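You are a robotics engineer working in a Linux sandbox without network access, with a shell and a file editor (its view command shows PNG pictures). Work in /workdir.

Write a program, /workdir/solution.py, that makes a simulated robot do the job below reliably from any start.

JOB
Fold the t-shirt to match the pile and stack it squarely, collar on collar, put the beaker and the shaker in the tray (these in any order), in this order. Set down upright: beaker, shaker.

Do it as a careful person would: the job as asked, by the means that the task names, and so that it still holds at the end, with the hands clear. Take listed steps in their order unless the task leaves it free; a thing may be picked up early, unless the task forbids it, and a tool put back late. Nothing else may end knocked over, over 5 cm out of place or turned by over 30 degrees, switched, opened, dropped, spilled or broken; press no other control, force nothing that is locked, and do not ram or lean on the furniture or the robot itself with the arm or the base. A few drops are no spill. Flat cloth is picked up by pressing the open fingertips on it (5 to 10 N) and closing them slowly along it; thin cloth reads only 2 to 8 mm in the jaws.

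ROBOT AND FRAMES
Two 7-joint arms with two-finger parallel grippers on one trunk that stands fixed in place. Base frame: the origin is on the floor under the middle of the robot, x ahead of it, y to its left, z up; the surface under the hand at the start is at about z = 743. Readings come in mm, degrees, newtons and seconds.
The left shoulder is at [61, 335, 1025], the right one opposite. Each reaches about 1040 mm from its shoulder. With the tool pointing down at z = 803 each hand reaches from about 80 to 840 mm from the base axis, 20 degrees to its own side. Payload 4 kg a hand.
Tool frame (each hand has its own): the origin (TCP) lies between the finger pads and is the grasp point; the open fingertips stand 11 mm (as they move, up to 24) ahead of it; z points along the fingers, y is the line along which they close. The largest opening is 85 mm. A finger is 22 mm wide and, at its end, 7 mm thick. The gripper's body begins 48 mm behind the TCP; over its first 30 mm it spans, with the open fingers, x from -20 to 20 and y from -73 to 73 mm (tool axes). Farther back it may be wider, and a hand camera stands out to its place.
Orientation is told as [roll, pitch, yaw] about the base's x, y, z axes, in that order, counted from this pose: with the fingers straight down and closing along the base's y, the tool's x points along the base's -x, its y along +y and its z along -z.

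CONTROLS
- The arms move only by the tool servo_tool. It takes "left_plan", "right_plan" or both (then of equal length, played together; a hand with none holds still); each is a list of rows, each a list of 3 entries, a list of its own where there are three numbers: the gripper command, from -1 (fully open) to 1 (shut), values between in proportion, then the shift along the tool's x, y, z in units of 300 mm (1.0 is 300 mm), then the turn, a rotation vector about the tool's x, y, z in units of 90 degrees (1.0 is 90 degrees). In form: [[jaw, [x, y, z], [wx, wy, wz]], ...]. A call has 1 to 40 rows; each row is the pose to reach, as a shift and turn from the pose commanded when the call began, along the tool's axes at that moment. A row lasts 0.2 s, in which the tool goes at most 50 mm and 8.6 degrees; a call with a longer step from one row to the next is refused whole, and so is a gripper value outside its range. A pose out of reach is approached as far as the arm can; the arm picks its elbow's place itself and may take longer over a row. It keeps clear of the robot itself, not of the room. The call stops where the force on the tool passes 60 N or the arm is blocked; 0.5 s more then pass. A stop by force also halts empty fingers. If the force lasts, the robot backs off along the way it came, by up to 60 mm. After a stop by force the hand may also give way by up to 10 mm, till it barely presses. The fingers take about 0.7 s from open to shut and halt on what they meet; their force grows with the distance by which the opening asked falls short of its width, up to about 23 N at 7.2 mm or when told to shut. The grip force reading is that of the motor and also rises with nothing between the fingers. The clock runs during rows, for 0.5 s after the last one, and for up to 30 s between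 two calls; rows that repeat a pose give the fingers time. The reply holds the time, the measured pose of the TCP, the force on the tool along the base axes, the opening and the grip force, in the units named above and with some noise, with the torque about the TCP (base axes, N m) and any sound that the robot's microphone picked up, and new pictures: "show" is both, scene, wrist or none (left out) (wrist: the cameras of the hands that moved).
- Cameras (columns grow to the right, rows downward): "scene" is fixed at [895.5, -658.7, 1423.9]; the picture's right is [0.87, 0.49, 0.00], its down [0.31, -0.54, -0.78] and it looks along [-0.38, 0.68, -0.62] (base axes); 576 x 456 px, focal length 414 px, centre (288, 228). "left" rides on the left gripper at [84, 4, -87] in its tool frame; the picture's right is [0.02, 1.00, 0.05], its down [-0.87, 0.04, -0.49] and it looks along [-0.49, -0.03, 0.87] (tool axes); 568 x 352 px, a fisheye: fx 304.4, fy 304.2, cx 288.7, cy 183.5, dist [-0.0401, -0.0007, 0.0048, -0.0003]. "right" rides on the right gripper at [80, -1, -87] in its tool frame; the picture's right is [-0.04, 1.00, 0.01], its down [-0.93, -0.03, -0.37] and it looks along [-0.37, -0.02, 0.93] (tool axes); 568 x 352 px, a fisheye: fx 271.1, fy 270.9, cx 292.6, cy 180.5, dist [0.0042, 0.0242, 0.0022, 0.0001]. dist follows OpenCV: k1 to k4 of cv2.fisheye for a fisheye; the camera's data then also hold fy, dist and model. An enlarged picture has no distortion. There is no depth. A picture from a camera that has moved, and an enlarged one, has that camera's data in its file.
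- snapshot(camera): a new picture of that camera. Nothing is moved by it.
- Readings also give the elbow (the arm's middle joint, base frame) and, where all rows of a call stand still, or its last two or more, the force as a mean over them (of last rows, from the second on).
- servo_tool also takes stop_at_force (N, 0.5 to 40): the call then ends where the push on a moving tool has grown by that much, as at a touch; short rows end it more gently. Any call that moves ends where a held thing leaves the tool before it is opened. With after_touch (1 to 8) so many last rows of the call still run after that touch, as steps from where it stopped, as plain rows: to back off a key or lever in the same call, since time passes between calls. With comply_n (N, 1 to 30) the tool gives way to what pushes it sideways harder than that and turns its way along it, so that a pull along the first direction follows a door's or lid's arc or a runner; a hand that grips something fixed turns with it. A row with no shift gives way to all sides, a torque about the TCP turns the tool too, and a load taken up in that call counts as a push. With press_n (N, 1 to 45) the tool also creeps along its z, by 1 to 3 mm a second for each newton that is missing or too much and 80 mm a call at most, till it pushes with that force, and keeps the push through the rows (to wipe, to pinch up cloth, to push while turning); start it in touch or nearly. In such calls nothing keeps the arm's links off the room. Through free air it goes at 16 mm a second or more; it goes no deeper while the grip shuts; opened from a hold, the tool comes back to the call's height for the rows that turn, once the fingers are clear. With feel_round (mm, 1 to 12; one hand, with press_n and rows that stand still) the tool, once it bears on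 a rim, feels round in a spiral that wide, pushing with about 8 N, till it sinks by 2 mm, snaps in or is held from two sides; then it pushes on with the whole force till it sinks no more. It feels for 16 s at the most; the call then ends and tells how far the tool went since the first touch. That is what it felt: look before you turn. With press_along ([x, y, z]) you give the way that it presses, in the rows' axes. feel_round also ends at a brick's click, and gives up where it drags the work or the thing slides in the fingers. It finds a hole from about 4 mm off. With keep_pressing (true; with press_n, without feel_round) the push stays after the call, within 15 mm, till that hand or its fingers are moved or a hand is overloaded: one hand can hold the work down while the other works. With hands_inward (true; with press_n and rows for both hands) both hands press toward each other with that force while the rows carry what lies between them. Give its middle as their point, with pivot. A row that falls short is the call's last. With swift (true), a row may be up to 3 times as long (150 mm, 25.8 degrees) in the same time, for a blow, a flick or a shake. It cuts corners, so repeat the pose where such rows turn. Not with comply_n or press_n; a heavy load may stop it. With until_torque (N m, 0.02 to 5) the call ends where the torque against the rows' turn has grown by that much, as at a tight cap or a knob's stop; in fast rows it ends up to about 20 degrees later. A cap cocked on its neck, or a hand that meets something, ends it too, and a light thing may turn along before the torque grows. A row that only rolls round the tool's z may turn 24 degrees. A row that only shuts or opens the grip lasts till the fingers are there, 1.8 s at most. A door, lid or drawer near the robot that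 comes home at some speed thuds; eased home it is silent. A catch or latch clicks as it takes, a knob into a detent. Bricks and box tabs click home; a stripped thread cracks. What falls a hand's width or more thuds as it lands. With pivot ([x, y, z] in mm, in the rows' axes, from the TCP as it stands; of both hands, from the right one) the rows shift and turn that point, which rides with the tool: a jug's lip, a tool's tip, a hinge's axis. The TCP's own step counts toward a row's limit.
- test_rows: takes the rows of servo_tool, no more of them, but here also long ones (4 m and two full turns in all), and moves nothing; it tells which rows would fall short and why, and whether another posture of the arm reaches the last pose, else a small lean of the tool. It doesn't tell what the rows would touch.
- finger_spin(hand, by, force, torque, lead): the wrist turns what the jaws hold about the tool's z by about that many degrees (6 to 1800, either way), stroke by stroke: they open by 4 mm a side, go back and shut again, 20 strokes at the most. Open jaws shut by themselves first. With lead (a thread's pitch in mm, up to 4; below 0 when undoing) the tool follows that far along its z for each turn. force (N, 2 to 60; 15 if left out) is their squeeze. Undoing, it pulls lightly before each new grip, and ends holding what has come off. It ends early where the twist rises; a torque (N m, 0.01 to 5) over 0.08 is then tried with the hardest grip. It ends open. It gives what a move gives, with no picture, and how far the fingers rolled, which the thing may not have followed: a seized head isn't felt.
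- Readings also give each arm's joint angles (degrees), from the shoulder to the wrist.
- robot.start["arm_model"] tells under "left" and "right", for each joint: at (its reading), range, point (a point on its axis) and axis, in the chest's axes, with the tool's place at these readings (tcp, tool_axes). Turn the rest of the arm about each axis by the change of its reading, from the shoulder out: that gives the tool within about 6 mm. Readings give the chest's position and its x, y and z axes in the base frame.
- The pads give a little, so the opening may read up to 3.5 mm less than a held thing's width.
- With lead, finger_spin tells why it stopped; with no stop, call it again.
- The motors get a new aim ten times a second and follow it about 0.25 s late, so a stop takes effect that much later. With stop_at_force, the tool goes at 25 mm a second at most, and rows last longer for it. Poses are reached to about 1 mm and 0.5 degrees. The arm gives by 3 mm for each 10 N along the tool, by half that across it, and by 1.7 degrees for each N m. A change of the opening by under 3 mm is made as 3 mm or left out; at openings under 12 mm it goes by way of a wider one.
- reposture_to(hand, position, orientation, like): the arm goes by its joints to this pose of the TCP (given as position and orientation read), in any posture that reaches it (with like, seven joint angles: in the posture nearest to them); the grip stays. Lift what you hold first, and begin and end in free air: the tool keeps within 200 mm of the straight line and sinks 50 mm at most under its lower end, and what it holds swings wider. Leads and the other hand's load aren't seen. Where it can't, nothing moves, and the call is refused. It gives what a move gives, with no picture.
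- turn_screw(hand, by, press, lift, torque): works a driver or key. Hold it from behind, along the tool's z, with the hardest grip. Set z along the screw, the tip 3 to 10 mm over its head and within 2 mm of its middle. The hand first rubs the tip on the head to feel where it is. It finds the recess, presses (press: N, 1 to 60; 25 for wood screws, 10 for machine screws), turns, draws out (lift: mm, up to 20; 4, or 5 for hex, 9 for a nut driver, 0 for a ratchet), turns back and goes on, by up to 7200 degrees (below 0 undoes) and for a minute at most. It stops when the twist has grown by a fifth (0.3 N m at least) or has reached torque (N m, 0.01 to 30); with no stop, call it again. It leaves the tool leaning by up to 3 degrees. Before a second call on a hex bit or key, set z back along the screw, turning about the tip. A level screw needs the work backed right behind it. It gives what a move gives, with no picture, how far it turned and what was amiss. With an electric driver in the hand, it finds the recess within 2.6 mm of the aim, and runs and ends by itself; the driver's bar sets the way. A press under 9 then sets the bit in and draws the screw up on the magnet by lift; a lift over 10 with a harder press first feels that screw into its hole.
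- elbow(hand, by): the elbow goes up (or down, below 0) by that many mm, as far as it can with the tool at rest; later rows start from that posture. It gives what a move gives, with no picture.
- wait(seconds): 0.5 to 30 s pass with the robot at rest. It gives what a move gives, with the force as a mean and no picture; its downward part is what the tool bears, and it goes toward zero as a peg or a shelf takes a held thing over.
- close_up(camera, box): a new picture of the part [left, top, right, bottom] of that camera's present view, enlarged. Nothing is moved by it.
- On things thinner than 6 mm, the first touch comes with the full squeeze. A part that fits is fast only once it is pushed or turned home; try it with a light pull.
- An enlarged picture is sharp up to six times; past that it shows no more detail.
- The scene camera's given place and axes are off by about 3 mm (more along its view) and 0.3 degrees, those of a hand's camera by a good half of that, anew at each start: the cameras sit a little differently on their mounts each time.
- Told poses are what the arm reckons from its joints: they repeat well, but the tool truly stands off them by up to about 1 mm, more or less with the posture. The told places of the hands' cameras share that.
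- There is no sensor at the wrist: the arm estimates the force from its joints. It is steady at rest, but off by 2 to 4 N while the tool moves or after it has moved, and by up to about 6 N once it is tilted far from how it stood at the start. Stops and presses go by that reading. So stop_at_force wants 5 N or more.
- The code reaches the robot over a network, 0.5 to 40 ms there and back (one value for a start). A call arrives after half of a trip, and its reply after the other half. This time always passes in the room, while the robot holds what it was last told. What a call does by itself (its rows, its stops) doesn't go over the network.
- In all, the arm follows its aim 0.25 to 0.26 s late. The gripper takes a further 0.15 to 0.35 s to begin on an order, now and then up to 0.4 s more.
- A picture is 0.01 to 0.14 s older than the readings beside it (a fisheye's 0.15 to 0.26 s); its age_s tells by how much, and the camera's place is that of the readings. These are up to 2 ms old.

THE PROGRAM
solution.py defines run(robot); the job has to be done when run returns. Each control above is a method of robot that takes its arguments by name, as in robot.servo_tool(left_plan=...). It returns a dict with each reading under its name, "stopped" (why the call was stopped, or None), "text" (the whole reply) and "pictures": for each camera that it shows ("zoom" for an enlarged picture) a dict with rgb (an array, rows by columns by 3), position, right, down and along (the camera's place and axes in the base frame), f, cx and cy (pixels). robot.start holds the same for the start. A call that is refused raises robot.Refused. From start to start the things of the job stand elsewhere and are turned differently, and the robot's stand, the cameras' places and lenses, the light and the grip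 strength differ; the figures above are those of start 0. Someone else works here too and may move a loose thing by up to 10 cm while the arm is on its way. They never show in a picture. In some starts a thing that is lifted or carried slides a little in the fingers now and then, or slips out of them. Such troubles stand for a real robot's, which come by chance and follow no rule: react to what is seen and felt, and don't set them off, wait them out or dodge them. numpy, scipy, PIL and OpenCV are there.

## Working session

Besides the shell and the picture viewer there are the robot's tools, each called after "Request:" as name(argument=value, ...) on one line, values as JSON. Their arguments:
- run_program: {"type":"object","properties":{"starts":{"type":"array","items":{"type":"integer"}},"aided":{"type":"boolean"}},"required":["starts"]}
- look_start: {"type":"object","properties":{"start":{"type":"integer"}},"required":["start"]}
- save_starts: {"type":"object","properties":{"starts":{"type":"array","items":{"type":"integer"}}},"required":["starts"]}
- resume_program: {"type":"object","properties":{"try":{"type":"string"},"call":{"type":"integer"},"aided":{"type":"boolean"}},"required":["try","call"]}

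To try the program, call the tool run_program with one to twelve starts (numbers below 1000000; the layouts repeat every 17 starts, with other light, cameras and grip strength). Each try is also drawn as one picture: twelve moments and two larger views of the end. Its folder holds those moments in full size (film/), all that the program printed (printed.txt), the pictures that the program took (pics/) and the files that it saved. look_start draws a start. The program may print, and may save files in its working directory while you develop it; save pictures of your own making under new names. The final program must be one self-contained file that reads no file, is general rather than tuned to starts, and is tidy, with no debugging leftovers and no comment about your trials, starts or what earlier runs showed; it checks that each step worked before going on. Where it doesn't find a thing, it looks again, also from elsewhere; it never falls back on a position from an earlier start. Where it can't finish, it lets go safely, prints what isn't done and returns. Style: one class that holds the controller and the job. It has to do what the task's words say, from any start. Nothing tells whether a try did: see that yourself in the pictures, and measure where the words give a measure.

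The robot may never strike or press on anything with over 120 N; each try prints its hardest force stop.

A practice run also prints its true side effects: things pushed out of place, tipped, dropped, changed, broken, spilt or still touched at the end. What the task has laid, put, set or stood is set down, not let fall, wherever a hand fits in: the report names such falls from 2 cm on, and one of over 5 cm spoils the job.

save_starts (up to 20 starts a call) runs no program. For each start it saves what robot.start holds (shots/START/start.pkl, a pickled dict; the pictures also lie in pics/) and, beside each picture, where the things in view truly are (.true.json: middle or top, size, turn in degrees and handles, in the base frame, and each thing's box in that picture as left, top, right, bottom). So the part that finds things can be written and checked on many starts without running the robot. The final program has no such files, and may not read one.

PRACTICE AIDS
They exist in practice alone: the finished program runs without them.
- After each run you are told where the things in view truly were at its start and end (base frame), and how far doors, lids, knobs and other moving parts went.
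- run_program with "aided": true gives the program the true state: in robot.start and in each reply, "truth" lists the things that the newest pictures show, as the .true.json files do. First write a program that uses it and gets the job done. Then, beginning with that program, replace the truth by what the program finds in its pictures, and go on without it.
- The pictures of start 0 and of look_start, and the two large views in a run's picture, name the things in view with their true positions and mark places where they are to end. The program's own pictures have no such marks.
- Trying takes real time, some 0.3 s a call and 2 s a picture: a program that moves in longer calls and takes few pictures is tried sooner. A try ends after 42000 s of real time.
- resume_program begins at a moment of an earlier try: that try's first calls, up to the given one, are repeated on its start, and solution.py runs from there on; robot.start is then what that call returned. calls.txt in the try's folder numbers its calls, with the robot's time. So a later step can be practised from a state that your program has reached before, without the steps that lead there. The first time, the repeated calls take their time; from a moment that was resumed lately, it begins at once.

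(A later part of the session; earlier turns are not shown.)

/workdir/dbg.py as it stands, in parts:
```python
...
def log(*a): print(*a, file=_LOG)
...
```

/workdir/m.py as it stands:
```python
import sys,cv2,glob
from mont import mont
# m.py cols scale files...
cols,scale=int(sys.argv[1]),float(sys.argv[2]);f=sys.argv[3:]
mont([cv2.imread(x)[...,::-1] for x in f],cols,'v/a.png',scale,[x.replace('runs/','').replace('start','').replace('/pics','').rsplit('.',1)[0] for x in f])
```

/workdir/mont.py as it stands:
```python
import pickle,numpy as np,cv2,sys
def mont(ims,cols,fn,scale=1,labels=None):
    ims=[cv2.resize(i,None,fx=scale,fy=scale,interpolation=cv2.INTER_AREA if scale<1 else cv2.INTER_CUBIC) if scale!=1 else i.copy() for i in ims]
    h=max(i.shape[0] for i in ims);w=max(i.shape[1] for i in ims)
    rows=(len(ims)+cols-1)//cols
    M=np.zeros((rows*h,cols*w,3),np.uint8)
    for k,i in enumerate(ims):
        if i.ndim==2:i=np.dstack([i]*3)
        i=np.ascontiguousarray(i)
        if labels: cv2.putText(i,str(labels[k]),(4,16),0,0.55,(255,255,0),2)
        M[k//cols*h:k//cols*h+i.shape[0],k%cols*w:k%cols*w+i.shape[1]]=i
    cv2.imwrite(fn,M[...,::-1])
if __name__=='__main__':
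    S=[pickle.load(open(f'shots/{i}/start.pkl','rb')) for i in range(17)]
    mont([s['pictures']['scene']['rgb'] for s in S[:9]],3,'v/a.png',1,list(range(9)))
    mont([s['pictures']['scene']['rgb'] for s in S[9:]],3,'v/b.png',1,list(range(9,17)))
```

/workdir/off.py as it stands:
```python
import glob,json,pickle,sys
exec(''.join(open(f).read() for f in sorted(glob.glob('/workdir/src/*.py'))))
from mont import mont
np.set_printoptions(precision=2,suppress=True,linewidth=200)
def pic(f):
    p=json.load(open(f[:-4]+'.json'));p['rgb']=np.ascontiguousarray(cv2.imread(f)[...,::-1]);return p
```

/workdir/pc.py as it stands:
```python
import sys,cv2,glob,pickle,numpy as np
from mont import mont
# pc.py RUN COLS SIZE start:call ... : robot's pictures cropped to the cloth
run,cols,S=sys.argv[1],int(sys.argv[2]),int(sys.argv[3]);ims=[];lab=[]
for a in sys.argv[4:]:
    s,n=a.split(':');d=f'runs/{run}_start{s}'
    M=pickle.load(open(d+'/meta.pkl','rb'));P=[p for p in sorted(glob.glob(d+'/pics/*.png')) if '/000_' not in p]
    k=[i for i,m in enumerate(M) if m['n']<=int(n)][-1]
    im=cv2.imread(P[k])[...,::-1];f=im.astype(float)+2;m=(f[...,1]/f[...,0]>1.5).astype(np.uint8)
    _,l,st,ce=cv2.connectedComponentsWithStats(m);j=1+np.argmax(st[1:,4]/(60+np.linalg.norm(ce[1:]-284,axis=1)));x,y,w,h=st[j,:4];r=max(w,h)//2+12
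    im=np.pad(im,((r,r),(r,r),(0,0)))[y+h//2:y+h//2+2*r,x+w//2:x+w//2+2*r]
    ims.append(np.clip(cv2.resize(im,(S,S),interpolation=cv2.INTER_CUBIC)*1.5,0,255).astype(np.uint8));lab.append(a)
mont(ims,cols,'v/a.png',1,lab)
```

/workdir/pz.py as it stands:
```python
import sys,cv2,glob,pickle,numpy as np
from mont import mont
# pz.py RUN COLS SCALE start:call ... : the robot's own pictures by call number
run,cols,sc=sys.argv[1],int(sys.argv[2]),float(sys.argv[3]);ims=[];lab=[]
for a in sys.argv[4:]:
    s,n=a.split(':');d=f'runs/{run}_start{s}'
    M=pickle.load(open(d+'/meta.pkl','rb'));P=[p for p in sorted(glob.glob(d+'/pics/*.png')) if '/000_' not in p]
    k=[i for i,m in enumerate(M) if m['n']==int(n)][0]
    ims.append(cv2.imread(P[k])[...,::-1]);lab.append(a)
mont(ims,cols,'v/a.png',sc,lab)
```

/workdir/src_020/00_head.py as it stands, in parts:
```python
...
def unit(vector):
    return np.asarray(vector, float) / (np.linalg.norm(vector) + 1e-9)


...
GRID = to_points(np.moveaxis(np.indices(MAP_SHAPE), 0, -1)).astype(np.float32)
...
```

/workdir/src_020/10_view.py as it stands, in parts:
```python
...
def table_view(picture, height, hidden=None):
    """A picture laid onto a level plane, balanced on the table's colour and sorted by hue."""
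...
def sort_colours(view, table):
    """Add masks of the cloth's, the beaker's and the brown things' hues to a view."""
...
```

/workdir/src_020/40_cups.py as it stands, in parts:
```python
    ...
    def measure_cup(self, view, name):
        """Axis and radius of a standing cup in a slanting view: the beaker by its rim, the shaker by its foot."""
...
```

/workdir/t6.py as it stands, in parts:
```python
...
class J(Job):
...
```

View /workdir/v/a.png

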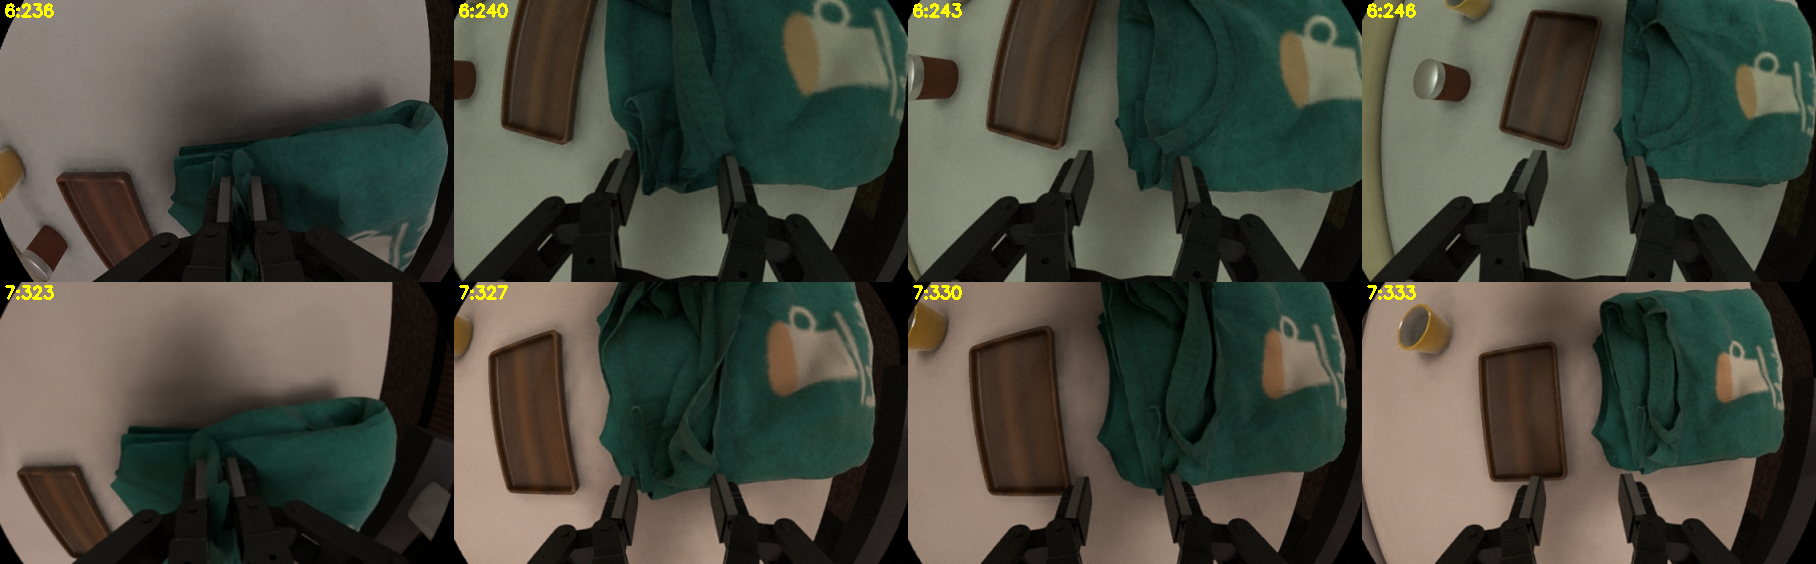

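```bash
cd /workdir && cat src/10_view.py; sed -n 19,36p src/30_survey.py; grep -n '"scene"' src/*.py; grep -vE "shirt \[|wait|close|snaps|travel" runs/021_start7/log.txt | sed -E 's/ j\[[^]]*\]//g; s/ F\[[^]]*\]//g; s/ servo//' | awk '/TOP.*shaker/{f=1} f' | cut -c1-150 | head -60
```

```text
def box_corners(xs, ys, zs):
    return np.array([[x, y, z] for x in xs for y in ys for z in zs], float)


def gripper_boxes(gap):
    """Boxes in the tool frame around the fingers, their links and the gripper's body."""
    tip = TIP - 13 * (gap / OPEN) ** 3
    boxes = [box_corners((-20, 20), (-45, 45), (-80, -60))]
    for side in (-1, 1):
        inner = side * gap / 2
        boxes.append(box_corners((-11, 11), (inner, inner + side * 10), (tip - 40, tip)))
        boxes.append(box_corners((-19, 19), (inner, inner + side * 32), (-80, tip - 40)))
    return boxes


def table_view(picture, height, hidden=None):
    """A picture laid onto a level plane, balanced on the table's colour and sorted by hue."""
    points = np.dstack([GRID, np.full(MAP_SHAPE, height, np.float32)])
    columns, rows = project(picture, points)
    free = np.ones(picture["rgb"].shape[:2], np.uint8) if hidden is None else 1 - hidden
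    seen = cv2.remap(free, columns, rows, cv2.INTER_NEAREST) > 0
    rgb = cv2.remap(picture["rgb"], columns, rows, cv2.INTER_LINEAR, borderMode=cv2.BORDER_REPLICATE)
    return {"rgb": rgb.astype(np.float32), "seen": seen, "eye": np.array(picture["position"], float)}


def sort_colours(view, table):
    """Add masks of the cloth's, the beaker's and the brown things' hues to a view."""
    pixels = view["rgb"][view["seen"] & table][::7]
    if len(pixels) < 20:
        raise Trouble("the table is not in view")
    white = np.median(pixels[pixels[:, 0] >= 0.8 * np.percentile(pixels[:, 0], 95)], axis=0)
    view["rgb"] = (view["rgb"] + 2) / (white + 2)
    red, green, blue = np.moveaxis(cv2.GaussianBlur(view["rgb"], (0, 0), 0.7), -1, 0)
    a, b = np.log(green / red), np.log(blue / green)
    lit = view["seen"] & (red + green > 0.15)
    view["cloth"] = lit & (a > 0.25) & (np.abs(b) < 0.6 * a)
    view["beaker"] = lit & (b < -0.17) & (b < 1.8 * a) & (a < 0.1) & (red > 0.35)
    view["brown"] = lit & (a < -0.16) & (b > 1.7 * a) & (green < 0.65)
    view["shaker"] = view["brown"] & (a < -0.36)
    view["pale"] = lit & (red > 0.5) & (np.hypot(a, b) < 0.16)
    return view


def filled(mask):
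    return ndimage.binary_fill_holes(mask)


def hull(mask):
    corners = cv2.convexHull(np.argwhere(mask)[:, ::-1].astype(np.int32))
    return cv2.fillConvexPoly(np.zeros(MAP_SHAPE, np.uint8), corners, 1) > 0


def clearance_map(mask):
    """Each cell's distance from the nearest cell of the mask."""
    return cv2.distanceTransform((~mask).astype(np.uint8), cv2.DIST_L2, 5) * CELL


def rectangle(points):
    """Centre, unit long axis, length and width of the smallest rectangle around points."""
    centre, (length, width), angle = cv2.minAreaRect(np.float32(points))
    if width > length:
        length, width, angle = width, length, angle + 90
    return np.array(centre), heading(angle), length, width


def raised(view, points, plane, height):
    """Where points seen on a plane truly are if they lie that much above it."""
    eye = view["eye"]
    return eye[:2] + (points - eye[:2]) * (1 - height / (eye[2] - plane))


        hidden = np.zeros(picture["rgb"].shape[:2], np.uint8)
        for box in gripper_boxes(self.gap(hand)):
            pixels = np.stack(project(picture, tcp + box @ axes.T), -1)
            cv2.fillConvexPoly(hidden, cv2.convexHull(np.clip(pixels, -9999, 9999).astype(np.int32)), 1)
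        hidden = cv2.dilate(hidden, np.ones((int(picture["f"] / 22),) * 2, np.uint8))
        return sort_colours(table_view(picture, self.table_z + level, hidden), self.table)

    def hand_camera(self, hand):
        """The data of a hand's camera at the hand's present pose."""
        tcp, axes = self.measured_frame(hand)
        camera = dict(self.robot.start["pictures"][hand])
        camera.update({key: axes @ vector for key, vector in self.mount[hand].items()})
        camera["position"] += tcp
        return camera

    def on_table(self, points):
        """Distance beyond the table's near edge and place along it, growing to the left."""
        return (np.asarray(points)[..., :2] - self.origin) @ np.array([self.ahead, self.along]).T
TOP 57 shaker [3,2] 0
CUP shaker ('[0,22]', '-2') 0
TOP 63 shaker [-1,-1] 0
#64 grip_cup<carry_cup<bring_cup w106 t117.5 L[642,446] h54.5 [10,0,-1] g85.6 STOP stopped in row 13 (left hand): the force on the tool changed by as 
CUP shaker ('[-1,26]', '-2') 0
TOP 70 shaker [-2,-1] 0
#71 grip_cup<carry_cup<bring_cup w115 t127.3 L[642,452] h57.1 [10,0,-1] g85.2 STOP stopped in row 13 (left hand): the force on the tool changed by as 
CUP shaker ('[-3,20]', '-5') 0
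TOP 77 shaker [0,-1] 0
#78 grip_cup<carry_cup<bring_cup w122 t136.1 L[640,448] h55.8 [10,0,0] g85.2 STOP stopped in row 13 (left hand): the force on the tool changed by as m
TROUBLE the shaker could not be gripped
#79 set_gap<persist<main w123 t137.6 L[640,448] h55.8 [10,0,0] g85.2 R[418,-315] h519.7 [0,30,0] g85.2
LYING 87 beaker None ('[-5,2]', 0, -31.0, '[817,-371,775]')
LYING 91 shaker None ('[-3,-9]', 0, 68.0, '[642,428,781]')
CUP shaker ('[1,1]', '1') 0
CUP shaker ('[1,21]', '0') 0
TOP 102 shaker [4,2] 0
CUP shaker ('[0,22]', '-2') 0
TOP 108 shaker [2,1] 0
#109 grip_cup<carry_cup<bring_cup w160 t181.2 L[642,451] h56.5 [10,0,0] g85.2 STOP stopped in row 13 (left hand): the force on the tool changed by as 
CUP shaker ('[-2,27]', '-5') 0
TOP 115 shaker [-5,0] 0
#116 grip_cup<carry_cup<bring_cup w168 t190.8 L[642,455] h57.9 [10,0,-1] g85.2 STOP stopped in row 13 (left hand): the force on the tool changed by as
CUP shaker ('[-2,30]', '-6') 0
TOP 122 shaker [-5,-3] 0
#123 grip_cup<carry_cup<bring_cup w177 t200.9 L[641,460] h59.0 [10,0,0] g85.2 STOP stopped in row 12 (left hand): the force on the tool changed by as 
TROUBLE the shaker could not be gripped
#124 set_gap<persist<main w179 t202.4 L[640,460] h59.3 [10,0,0] g85.2 R[422,-315] h517.1 [0,30,0] g85.2
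LYING 133 beaker None ('[-5,1]', 0, -31.0, '[817,-371,775]')
LYING 137 shaker None ('[-3,-9]', 0, 68.0, '[643,430,781]')
CUP shaker ('[0,0]', '1') 0
CUP shaker ('[0,17]', '0') 0
TOP 148 shaker [4,1] 0
CUP shaker ('[0,26]', '-1') 0
TOP 154 shaker [-1,0] 0
CUP shaker ('[-2,27]', '-6') 0
TOP 160 shaker [-5,-4] 0
#161 grip_cup<carry_cup<bring_cup w221 t250.8 L[641,456] h57.5 [10,0,0] g85.9 STOP stopped in row 13 (left hand): the force on the tool changed by as 
CUP shaker ('[-2,27]', '-5') 0
TOP 167 shaker [-5,-2] 0
#168 grip_cup<carry_cup<bring_cup w229 t259.7 L[640,457] h57.8 [10,0,-1] g85.2 STOP stopped in row 13 (left hand): the force on the tool changed by as
TROUBLE the shaker could not be gripped
#169 set_gap<persist<main w231 t261.2 L[641,458] h57.8 [10,0,0] g85.2 R[417,-316] h518.9 [0,30,0] g85.2
LYING 177 beaker None ('[-4,0]', 0, -31.0, '[817,-371,775]')
LYING 181 shaker None ('[-2,-9]', 0, 69.0, '[643,432,781]')
CUP shaker ('[0,15]', '1') 0
TOP 189 shaker [2,0] 0
CUP shaker ('[1,26]', '-2') 0
TOP 195 shaker [-1,-1] 0
CUP shaker ('[0,23]', '-3') 0
TOP 201 shaker [-2,-1] 0
#202 grip_cup<carry_cup<bring_cup w264 t301.5 L[644,453] h55.2 [10,0,-1] g85.9 STOP stopped in row 13 (left hand): the force on the tool changed by as
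CUP shaker ('[-1,23]', '-3') 0
TOP 208 shaker [-3,-2] 0
#209 grip_cup<carry_cup<bring_cup w272 t311.0 L[643,456] h56.3 [10,0,0] g85.2 STOP stopped in row 13 (left hand): the force on the tool changed by as 
TROUBLE the shaker could not be gripped
SEE 214 area 25148 rect [210,150]
DO draw_out 214 -0.0
#216 repos reposture<approach<pinch w285 t327.5 L[431,345] h170.1 [3,0,0] g85.2
#218 pinch<draw_out<spread w306 t329.6 L[431,346] h7.7 [3,0,0] g29.4
```

```bash
cd /workdir && cat src/40_cups.py; python pz.py 021 4 0.7 $(grep -E "^#(5[0-9]|6[0-3]) (close|snaps)" runs/021_start7/log.txt | sed -E 's/^#([0-9]+).*/7:\1/' | tail -4)
```

```text
    # ------------------------------------------------------------------ beaker and shaker

    def cup_height(self, name):
        return CUPS[name] * self.radii[name]

    def measure_cup(self, view, name):
        """Axis and radius of a standing cup in a slanting view: the beaker by its rim, the shaker by its foot."""
        mask = view["beaker" if name == "beaker" else "brown"] & self.table & ~self.places["pile"]
        parts = [part for part in blobs(filled(morph(mask, cv2.MORPH_CLOSE, 8)), 500)
                 if name == "beaker" or (part & self.places["tray"]).sum() < 0.5 * part.sum()]
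        if not parts:
            return None
        part = min(parts, key=lambda part: distance(middle(part), self.cups[name]))
        rays = outline(part) - view["eye"][:2]
        toward = unit(rays.mean(0))
        angles = np.arctan2(rays @ left_of(toward), rays @ toward)
        if np.ptp(angles) > 1.2:
            return None
        spread = np.sin(np.ptp(angles) / 2)
        toward = heading(bearing(toward) + np.degrees(angles.max() + angles.min()) / 2)
        if name == "beaker":
            far, eye_height = (rays @ toward).max(), view["eye"][2] - self.table_z
            away = far / (1 + spread + CUPS[name] * spread * far / eye_height)
            return view["eye"][:2] + away * toward, away * spread
        away = ((rays @ toward).min() - CELL) / (1 - spread)
        return view["eye"][:2] + away * toward, away * spread + 0.75 * CELL

    def cup_top(self, hand, name):
        """Where the round top of a standing cup shows under the hand, near its known place; or None."""
        view = self.look(hand, self.cups[name], 120)
        eye = view["eye"]
        scale = 1 / (1 - self.cup_height(name) / (eye[2] - self.table_z))
        expected = eye[:2] + scale * (self.cups[name] - eye[:2])
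        slopes = np.stack(np.gradient(np.log(cv2.GaussianBlur(view["rgb"], (0, 0), 0.8)), axis=(0, 1)), -1)
        spokes = np.array([heading(angle) for angle in range(0, 360, 10)])
        shifts = np.mgrid[-50:51:2, -50:51:2].reshape(2, -1).T
        fits = []
        for size in scale * self.radii[name] * np.arange(0.85, 1.15, 0.03):
            edges = np.abs((sample(slopes, expected + shifts[:, None] + size * spokes) * spokes[:, None]).sum(-1))
            scores = np.minimum(edges.max(-1) / 0.06, 1).mean(1)
            fits.append((scores.max(), scores.argmax()))
        score, best = max(fits)
        return self.cups[name] + shifts[best] / scale if score > 0.55 else None

    def sight_cup(self, hand, name):
        """Measure a cup from close by, from a side where nothing stands before it, or else from above."""
        place = self.cups[name]
        room = clearance_map(self.tall_things(name))
        sides = []
        for angle in range(0, 360, 30):
            try:
                at = self.overhead(hand, place + 190 * heading(angle), 170)
            except Trouble:
                continue
            if -0.75 - (at[LEAN] - 25) / 30 < heading(angle) @ heading(at[TURN]) < 0.15:
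                sides.append((min(sample(room, place + 60 * heading(angle)), 60) - at[LEAN] / 5, at))
        for _, at in sorted(sides, key=lambda side: -side[0])[:3]:
            self.travel(**{hand: at})
            cup = self.measure_cup(self.look(hand, place, 170), name)
            if cup and 20 < cup[1] < 36:
                self.cups[name], self.radii[name] = cup
                return
        self.find_cup_top(hand, name)

    def find_cup_top(self, hand, name):
        self.travel(**{hand: self.overhead(hand, self.cups[name], 170)})
        place = self.cup_top(hand, name)
        if place is None:
            raise Trouble(f"the {name} was not found standing")
        self.cups[name] = place

    def see_lying(self, hand, name):
        """The bearing from foot to top of a cup that lies on its side; None if it does not.

        The beaker's top is the end with the sharp corners, the shaker's the one with the shiny cap.
        """
        radius = self.radii[name]
        for _ in range(2):
            self.travel(**{hand: self.overhead(hand, self.cups[name], 200)})
            view = self.look(hand, self.cups[name], 130, radius)
            mask = view[name] | (view["brown"] & (clearance_map(self.places["tray"]) > 16) & (name == "shaker"))
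            mask = morph(mask & self.table & ~self.tall_things(name), cv2.MORPH_CLOSE, 12)
            parts = blobs(morph(mask, cv2.MORPH_OPEN, 12), 1.8 * radius ** 2)
            if not parts:
                return None
            body = hull(mask & morph(parts[0], cv2.MORPH_DILATE, 10))
            centre = self.cups[name] = middle(body)
        border = outline(body) - centre

        def extent(angle):
            return (border @ heading(angle)).max()

        def streaks(angle):
            band = np.dstack(np.mgrid[5:12:2, -0.8 * radius:0.8 * radius:2]) + [extent(angle), 0]
            return np.ptp(sample(view["rgb"][..., 1], centre + turned(band, angle)).mean(0))

        if name == "beaker":
            top = max(range(0, 360, 3), key=lambda angle: extent(angle + 45) + extent(angle - 45) - extent(angle) / 2)
        else:
            top = max(bearing(rectangle(border)[1]) + np.arange(0, 360, 90), key=streaks)
        self.cups[name] = centre + (LYING_SHARE * self.cup_height(name) - extent(top + 180)) * heading(top)
        return top

    def tall_things(self, apart_from):
        """A map of what a low hand must keep off."""
        mask = self.places["pile"] | self.places.get("shirt", False)
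        for name, place in self.cups.items():
            if name != apart_from:
                mask = mask | (np.linalg.norm(GRID - place, axis=-1) < 32)
        return mask

    def cup_holds(self, hand, point, rotations, room):
        """Poses with a point between the pads, one for each rotation of the hand, and their merits."""
        poses = np.zeros((len(rotations), 7))
        poses[:, TURN:GAP], poses[:, GAP] = rotations.as_euler("ZYX", degrees=True) * [1, -1, 1], OPEN
        off_line = wrap(poses[:, TURN] - self.azimuth(hand, point))
        poses[:, TURN], axes = self.azimuth(hand, point) + off_line, tool_axes(poses)
        poses[:, :3] = point + PAD * axes[..., 2]
        fingers = point + box_corners((-14, 14), (-68, -45, 45, 68), (0,)) @ axes.transpose(0, 2, 1)
        balls, ease = self.arm_balls(hand, poses), self.ease(hand, poses)
        heights = balls[..., 2] - ARM_RADII - self.table_z
        space = np.c_[sample(room, fingers), np.maximum(sample(room, balls) - ARM_RADII + 25, heights - 60)].min(1)
        merits = (np.minimum(space, 35) + np.minimum(ease, 8) - np.abs(off_line) / 15
                  - np.abs(poses[:, LEAN]) / 4 - np.abs(poses[:, ROLL]))
        return poses, np.where((ease > 0) & (space > 4) & (heights.min(1) > 4) & (poses[:, LEAN] > -42), merits, -np.inf)

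    def low_route(self, hand, start, goal, room):
        """Corners of a way across the table that keeps off tall things and within reach."""
        step = 5
        points, space = GRID[::step, ::step], room[::step, ::step]
        reach = np.linalg.norm(points - self.shoulder[hand][:2], axis=-1)
        limit = max(700, *(distance(end, self.shoulder[hand][:2]) for end in (start, goal)))
        inside = clearance_map(~self.table)[::step, ::step]
        cost = (1 + (np.maximum(95 - space, 0) / 14) ** 3 + np.maximum(reach - limit, 0) / 4
                + np.maximum(60 - inside, 0)).ravel()
        index = np.arange(cost.size).reshape(space.shape)
        pairs = [(index[1:], index[:-1]), (index[:, 1:], index[:, :-1]),
                 (index[1:, 1:], index[:-1, :-1]), (index[1:, :-1], index[:-1, 1:])]
        a, b = (np.concatenate([pair[k].ravel() for pair in pairs]) for k in (0, 1))
        points = points.reshape(-1, 2)
        weights = (cost[a] + cost[b]) * np.linalg.norm(points[a] - points[b], axis=1)
        first, node = (np.linalg.norm(points - end, axis=1).argmin() for end in (start, goal))
        _, before = dijkstra(coo_matrix((weights, (a, b)), (cost.size,) * 2), directed=False,
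                             indices=first, return_predecessors=True)
        route = [goal]
        while node != first:
            node = before[node]
            route.append(points[node])
        return cv2.approxPolyDP(np.float32([start, *route[::-1]]), 10, False)[:, 0]

    def plan_carry(self, hand, name, goal, holds=UPRIGHT_HOLDS, changes=SPINS, heights=None):
        """Poses that take a cup low over the table to a goal and whether that way is free; None if this hand cannot.

        The hand begins in one of the rotations given as holds, and undergoes one of the changes on its
        way. The heights are those of the gripped point at the start and at the goal.
        """
        room = clearance_map(self.tall_things(name))
        route = self.low_route(hand, self.cups[name], goal, np.minimum(room, clearance_map(self.places["tray"]) + 45))
        route = np.vstack([resample(route, 22), goal])
        heights = heights or [GRIP_SHARE * self.cup_height(name)] * 2
        route = np.c_[route, self.table_z + np.linspace(*heights, len(route))]
        shares = np.clip(np.linspace(-0.3, 1.3, len(route)), 0, 1)[:, None]
        (firsts, merits), best, best_merit = self.cup_holds(hand, route[0], holds, room), None, -np.inf
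        for index in np.flatnonzero(np.isfinite(merits)):
            lasts, gains = self.cup_holds(hand, route[-1], changes * holds[index], room)
            gains -= np.abs(lasts[:, TURN] - firsts[index, TURN]) / 20
            for end in np.argsort(-gains)[:3]:
                path = firsts[index] + shares * (lasts[end] - firsts[index])
                path[:, :3] = route + PAD * tool_axes(path)[..., 2]
                if merits[index] + gains[end] > best_merit and self.ease(hand, path).min() > -2:
                    best, best_merit = (path, sample(room, route).min() > 30), merits[index] + gains[end]
        return best

    def grip_cup(self, hand, name, grip):
        """Come down on a cup from above it and close the fingers; tells whether they hold it."""
        self.move(speed=25, stop_at_force=9, **{hand: grip})
        if self.at[hand][Z] > grip[Z] + 10:
            return False
        self.move(**{hand: [changed(self.at[hand], gap=gap) for gap in np.linspace(OPEN, 2 * self.radii[name] - 12, 7)]})
        self.set_gap(0, hand)
        if self.gap(hand) < 35:
            self.set_gap(OPEN, hand)
        return self.holds(hand)

    def put_cup(self, hand, name, path, free):
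        """Carry the gripped cup along a path, lower it till it touches and let go."""
        width, floor, hover = self.gap(hand), path[-1][Z], changed(path[-1], gap=0, up=CUP_LIFT)
        lifted = [changed(at, gap=0, up=CUP_LIFT if free else 125) for at in path]
        for speed, part in ((60, lifted[:1]), (100, [*lifted[1:], hover])):
            if self.gap(hand) > width - 15:
                self.move(speed=speed, **{hand: part})
        self.rest()
        held, arrived = self.gap(hand) > width - 15, self.arrived(hand, hover)
        self.cups[name] = (self.at[hand][:3] - PAD * tool_axes(self.at[hand])[:, 2])[:2]
        if held and sample(self.places["tray"], path[[0, -1]]).tolist() == [False, True] and not self.tray_below(hand):
            self.put_cup(hand, name, path[::-1], free)
            raise Trouble("the tray has been moved")
        if held:
            self.move(speed=12, stop_at_force=6, **{hand: changed(self.at[hand], z=floor - 12)})
            self.move(**{hand: [changed(self.at[hand], gap=gap) for gap in np.linspace(width - 4, min(width + 20, OPEN), 5)]})
            self.rest()
        self.move(speed=100, **{hand: [changed(self.at[hand], up=50), self.above(hand, self.at[hand], 150)]})
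        if not (held and arrived):
            raise Trouble(f"the {name} did not get to its place")

    def tray_below(self, hand):
        """Whether the tray's rim still shows where it was seen, around the cups that hide parts of it."""
        view = self.look(hand, middle(self.places["tray"]), 130)
        rim = outline(self.places["tray"])
        for place, height in product(self.cups.values(), range(0, 130, 20)):
            rim = rim[np.linalg.norm(raised(view, rim, self.table_z, height) - place, axis=-1) > 36]
        misses = sample(clearance_map(view["brown"]), rim[sample(view["seen"], rim)]) > 9
        return misses.sum() <= 0.3 * len(misses)

    def carry_cup(self, hand, name, goal):
        """Pick up a standing cup and stand it at the goal; False if this hand cannot."""
        for attempt in range(4):
            before = self.cups[name]
            self.sight_cup(hand, name)
            plan = self.plan_carry(hand, name, goal)
            if plan is None:
                return False
            self.travel(**{hand: self.above(hand, plan[0][0], 105)})
            top = self.cup_top(hand, name)
            if top is None or distance(top, self.cups[name]) > 10:
                if attempt == 0 or distance(before, self.cups[name]) > 8:
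                    continue
            if self.grip_cup(hand, name, plan[0][0]):
                self.put_cup(hand, name, *plan)
                return True
        raise Trouble(f"the {name} could not be gripped")

    def plan_righting(self, name, top):
        """A hand and its carry that stand a lying cup up, or else lay it where that can be done."""
        radius = self.radii[name]
        upright = SPINS * Rotation.from_rotvec([*(88 * heading(top - 90)), 0], degrees=True)
        for (stand, askew), hand in product(((True, [0]), (False, [0]), (False, [-25, 25])), HANDS):
            goal = self.free_place(name, self.cups[name], [hand], reach=600)
            angles = product(top + np.add.outer([0, 180], askew).ravel(), range(-20, 21, 10), range(-55, 36, 15))
            holds = Rotation.from_euler("ZXY", list(angles), degrees=True)
            if stand:
                plan = self.plan_carry(hand, name, goal, holds, upright, (radius, LYING_SHARE * self.cup_height(name)))
            else:
                across = spins(self.azimuth(hand, goal) - top + np.array([90, -90]))
                plan = self.plan_carry(hand, name, goal, holds, across, (radius, radius))
            if plan:
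                return hand, plan
        raise Trouble(f"the {name} lies where no hand can stand it up")

    def stand_up(self, name):
        """If a cup lies on its side, stand it up again."""
        for _ in range(6):
            hand = min(HANDS, key=lambda hand: distance(self.cups[name], self.shoulder[hand][:2]))
            self.go_home(OTHER[hand])
            top = self.see_lying(hand, name)
            if top is None:
                return
            hand, (path, free) = self.plan_righting(name, top)
            self.go_home(OTHER[hand])
            self.approach(hand, path[0])
            self.travel(**{hand: self.above(hand, path[0], 85)})
            if self.grip_cup(hand, name, path[0]):
                self.put_cup(hand, name, path, free)
        raise Trouble(f"the {name} would not stand")

    def free_place(self, name, wish, hands, reach=830, allowed=True):
        """The clear place nearest to a wished one that these hands reach."""
        room = clearance_map(self.tall_things(name) | self.places["tray"])
        cost = np.linalg.norm(GRID - wish, axis=-1) + 6 * np.maximum(90 - room, 0)
        for hand in hands:
            cost += 4 * np.maximum(np.linalg.norm(GRID - self.shoulder[hand][:2], axis=-1) - reach, 0)
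        cost[~(allowed & (clearance_map(~self.table) > 75) & (room > 50))] = np.inf
        return to_points(np.unravel_index(cost.argmin(), MAP_SHAPE))

    def bring_cup(self, name, goal):
        """Stand a cup at a goal on the right, if need be passing it from hand to hand by way of the table."""
        self.go_home("left")
        if self.plan_carry("right", name, goal) and self.carry_cup("right", name, goal):
            return
        self.go_home("right")
        wish = self.spot(220, self.on_table(self.pile["centre"])[1] + 280)
        passed = self.carry_cup("left", name, self.free_place(name, wish, HANDS))
        self.go_home("left")
        if not (passed and self.carry_cup("right", name, goal)):
            raise Trouble(f"no hand can carry the {name}")

    def clear_the_table(self):
        """Stand the cups beyond the tray, where the shirt cannot sweep them over."""
        for _ in range(7):
            beyond, along = self.on_table(middle(self.places["tray"]))
            in_the_way = [name for name in CUPS if self.on_table(self.cups[name])[1] > self.lane()[0] - 45]
            if not in_the_way:
                return
            name = min(in_the_way, key=lambda name: self.on_table(self.cups[name])[1])
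            wish = self.spot(beyond + 130, along + 145 - 125 * len(in_the_way))
            aside = self.on_table(GRID)[..., 1] < self.lane()[0] - 85
            self.bring_cup(name, self.free_place(name, wish, ["right"], allowed=aside))
            self.take_stock()
        raise Trouble("the cups could not be moved out of the shirt's way")

    def fill_tray(self):
        """Stand the beaker and the shaker side by side in the tray."""
        for _ in range(5):
            centre, axis, length, width = self.find_tray()
            outside = [name for name in CUPS if (np.abs(turned(self.cups[name] - centre, -bearing(axis)))
                                                 > np.array([length, width]) / 2 - self.radii[name] + 3).any()]
            if not outside:
                return
            name = min(outside, key=lambda name: distance(self.cups[name], centre))
            other = self.cups["shaker" if name == "beaker" else "beaker"]
            ends = [centre + side * (length / 4 - 3) * axis for side in (1, -1)]
            self.bring_cup(name, max(ends, key=lambda end: distance(end, other)))
            self.stand_up(name)
            self.find_cup_top("right", name)
        raise Trouble("the cups would not stand in the tray")
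```

View /workdir/v/a.png

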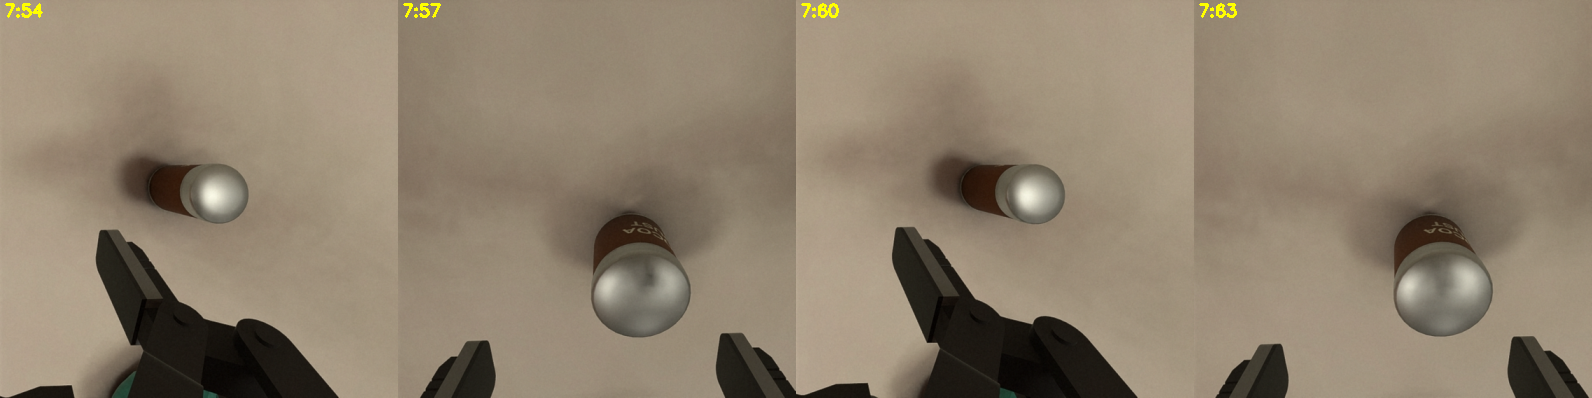

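```bash
cd /workdir && python -c "
import re,glob,numpy as np
for kind,pat in (('TOP',r'TOP \d+ (\w+) (\S+) (\S+)'),('CUP',r'CUP (\w+) \(?\x27?(\[\S+\]|None).* (\S+)')):
  R={}
  for f in glob.glob('runs/0[12][017]_start*/log.txt'):
    if '/01[01]' in f: continue
    for n,e,t in re.findall(pat,open(f).read()):
        R.setdefault(n,[]).append((np.linalg.norm(eval(e)) if e[0]=='[' else -1,f[5:16],t))
  for n,v in R.items():
    e=np.array([x[0] for x in v]); print(kind,n,len(e),'none',(e<0).sum(),np.percentile(e[e>=0],[50,90]).round(1),[(round(x[0]),x[1]) for x in v if x[0]>8][:14])
"
```

```text
TOP shaker 112 none 1 [3.2 8.1] [(15, '020_start15'), (21, '020_start10'), (8, '020_start12'), (40, '021_start9/'), (9, '017_start16'), (30, '021_start10'), (8, '017_start12'), (8, '017_start13'), (11, '017_start13'), (8, '020_start2/'), (10, '020_start0/'), (28, '020_start16')]
TOP beaker 68 none 0 [2.2 4.2] [(21, '020_start11'), (11, '017_start12'), (9, '017_start13')]
CUP shaker 105 none 0 [ 3.2 22. ] [(23, '017_start0/'), (20, '021_start7/'), (22, '021_start7/'), (26, '021_start7/'), (20, '021_start7/'), (21, '021_start7/'), (22, '021_start7/'), (27, '021_start7/'), (30, '021_start7/'), (17, '021_start7/'), (26, '021_start7/'), (27, '021_start7/'), (27, '021_start7/'), (15, '021_start7/')]
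CUP beaker 55 none 0 [2.8 4.5] []
```

```bash
cd /workdir && cat > t14.py <<'E'
from t6 import *
import re
from multiprocessing import Pool
def one(d):
    L=open(d+'/log.txt').read().split('\n');M=pickle.load(open(d+'/meta.pkl','rb'));P=[p for p in sorted(glob.glob(d+'/pics/*.png')) if '/000_' not in p];o=[];n=0
    for l in L:
        if l.startswith('#'): n=int(l[1:].split()[0]);who=l
        m=re.match(r"CUP shaker \('(\S+)', '(\S+)'\)",l)
        if m and 'sight_cup' in who:
            k=[i for i,x in enumerate(M) if x['n']==n][0];p=pic(P[k]);z=M[k]['z'];j=J(r)
            ray=np.array(p['along'])+(284-p['cx'])/p['f']*np.array(p['right'])+(284-p['cy'])/p['f']*np.array(p['down']);c=(np.array(p['position'])+ray*(z-p['position'][2])/ray[2])[:2]
            j.table=np.linalg.norm(GRID-c,axis=-1)<260;v=sort_colours(table_view(p,z),j.table);j.places=dict(pile=j.table&False,tray=j.table&False);j.cups={'shaker':c}
            a=j.measure_cup(v,'shaker')
            if a is None: continue
            t=a[0]-eval(m[1]);D=2*a[1]-eval(m[2]);u=unit(t-v['eye'][:2]);row=[(a[0]-t)@u,2*a[1]-D]
            g=cv2.GaussianBlur(v['rgb'],(0,0),0.7);A=np.log(g[...,1]/g[...,0]);B=v['brown'].copy()
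            for th in (-0.26,-0.36):
                v['brown']=B&(A<th);b=j.measure_cup(v,'shaker');row+=[(b[0]-t)@u,2*b[1]-D] if b else [99,99]
            o.append(row+[100*np.median(A[B&(np.linalg.norm(GRID-t,axis=-1)<30)])])
    return o
X=np.array(sum(Pool(6).map(one,glob.glob('runs/017_*')+glob.glob('runs/02[01]_*')),[]))
print(len(X));print(np.percentile(X,[0,5,25,50,75,95,100],axis=0))
E
python t14.py 2>&1 | tail -9
```

```text
105
[[-30.    -6.    -6.41  -5.9   -6.81  -9.37 -55.81]
 [-26.    -5.    -5.01  -4.16  -4.65  -7.48 -53.25]
 [ -3.93  -1.    -1.57  -2.92  -2.21  -5.3  -50.1 ]
 [  0.     0.     0.11  -2.06  -0.49  -4.15 -46.57]
 [  2.     1.     1.6   -1.49   1.89  -3.35 -40.58]
 [  4.99   1.     4.55  -0.73   4.48  -2.81 -36.77]
 [  7.     2.     5.72  -0.11   6.98  -1.88 -31.35]]
```

```bash
cd /workdir && python -c "
import json,glob,numpy as np
for s in list(range(17)):
    p=json.load(open(glob.glob(f'shots/{s}/pics/*scene.json')[0]));print(s,np.rint(p['position']),round(p['f']),end=' | ')
for s in (17,22):
    p=json.load(open(f'runs/021_start{s}/pics/000_scene.json'));print(s,np.rint(p['position']),round(p['f']),end=' | ')
"; python m.py 4 0.7 shots/{0,1,2,3,5,7,9,13}/pics/*scene.png
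```

```text
0 [ 896. -659. 1424.] 414 | 1 [ 864.  661. 1585.] 525 | 2 [1212. 1078. 1670.] 626 | 3 [ 851. -515. 1750.] 382 | 4 [1084. 1092. 1864.] 626 | 5 [1004. -662. 1660.] 368 | 6 [1083. 1386. 1784.] 626 | 7 [ 771. -750. 1393.] 426 | 8 [ -45.  507. 1722.] 538 | 9 [1008. -679. 1593.] 384 | 10 [ 924.  721. 1474.] 580 | 11 [ 667. -566. 1654.] 396 | 12 [ 789. -700. 1516.] 412 | 13 [ 131. -788. 1402.] 626 | 14 [ 792. -551. 1774.] 371 | 15 [ 711. -682. 1983.] 552 | 16 [ 802. -761. 1489.] 398 | 17 [ 774. -863. 1822.] 565 | 22 [ 738.  678. 1624.] 438 | 
```

View /workdir/v/a.png

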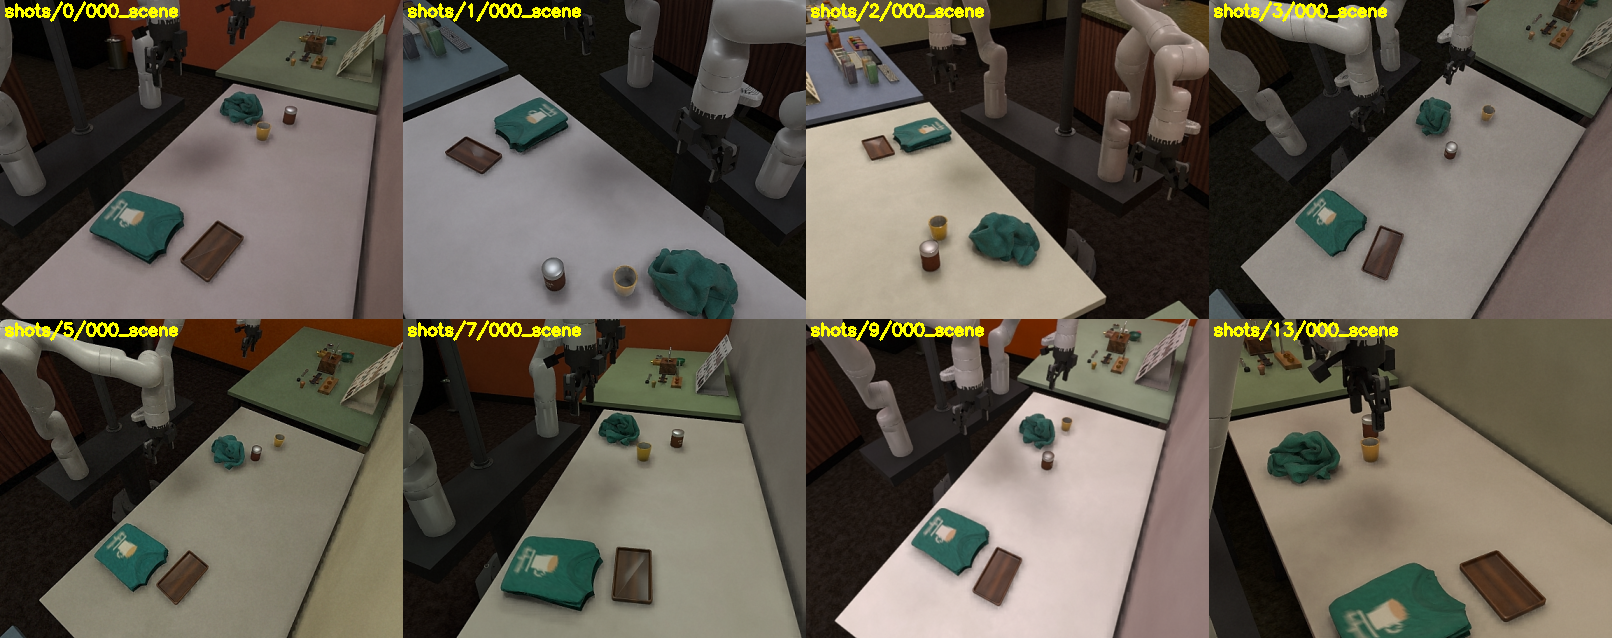

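```bash
cd /workdir && cat > sv.sh <<'E'
#!/bin/bash
# sv.sh RUN starts..: first side view of each stack
r=$1; shift
python pc.py $r 5 330 $(for s in "$@"; do grep -E "close look<judge" runs/${r}_start$s/log.txt | head -1 | sed -E "s/^#([0-9]+).*/$s:\1/"; done)
E
chmod +x sv.sh; ./sv.sh 021 17 1 3 4 22 6 7 9 10 16
```

```text
(no output)
```

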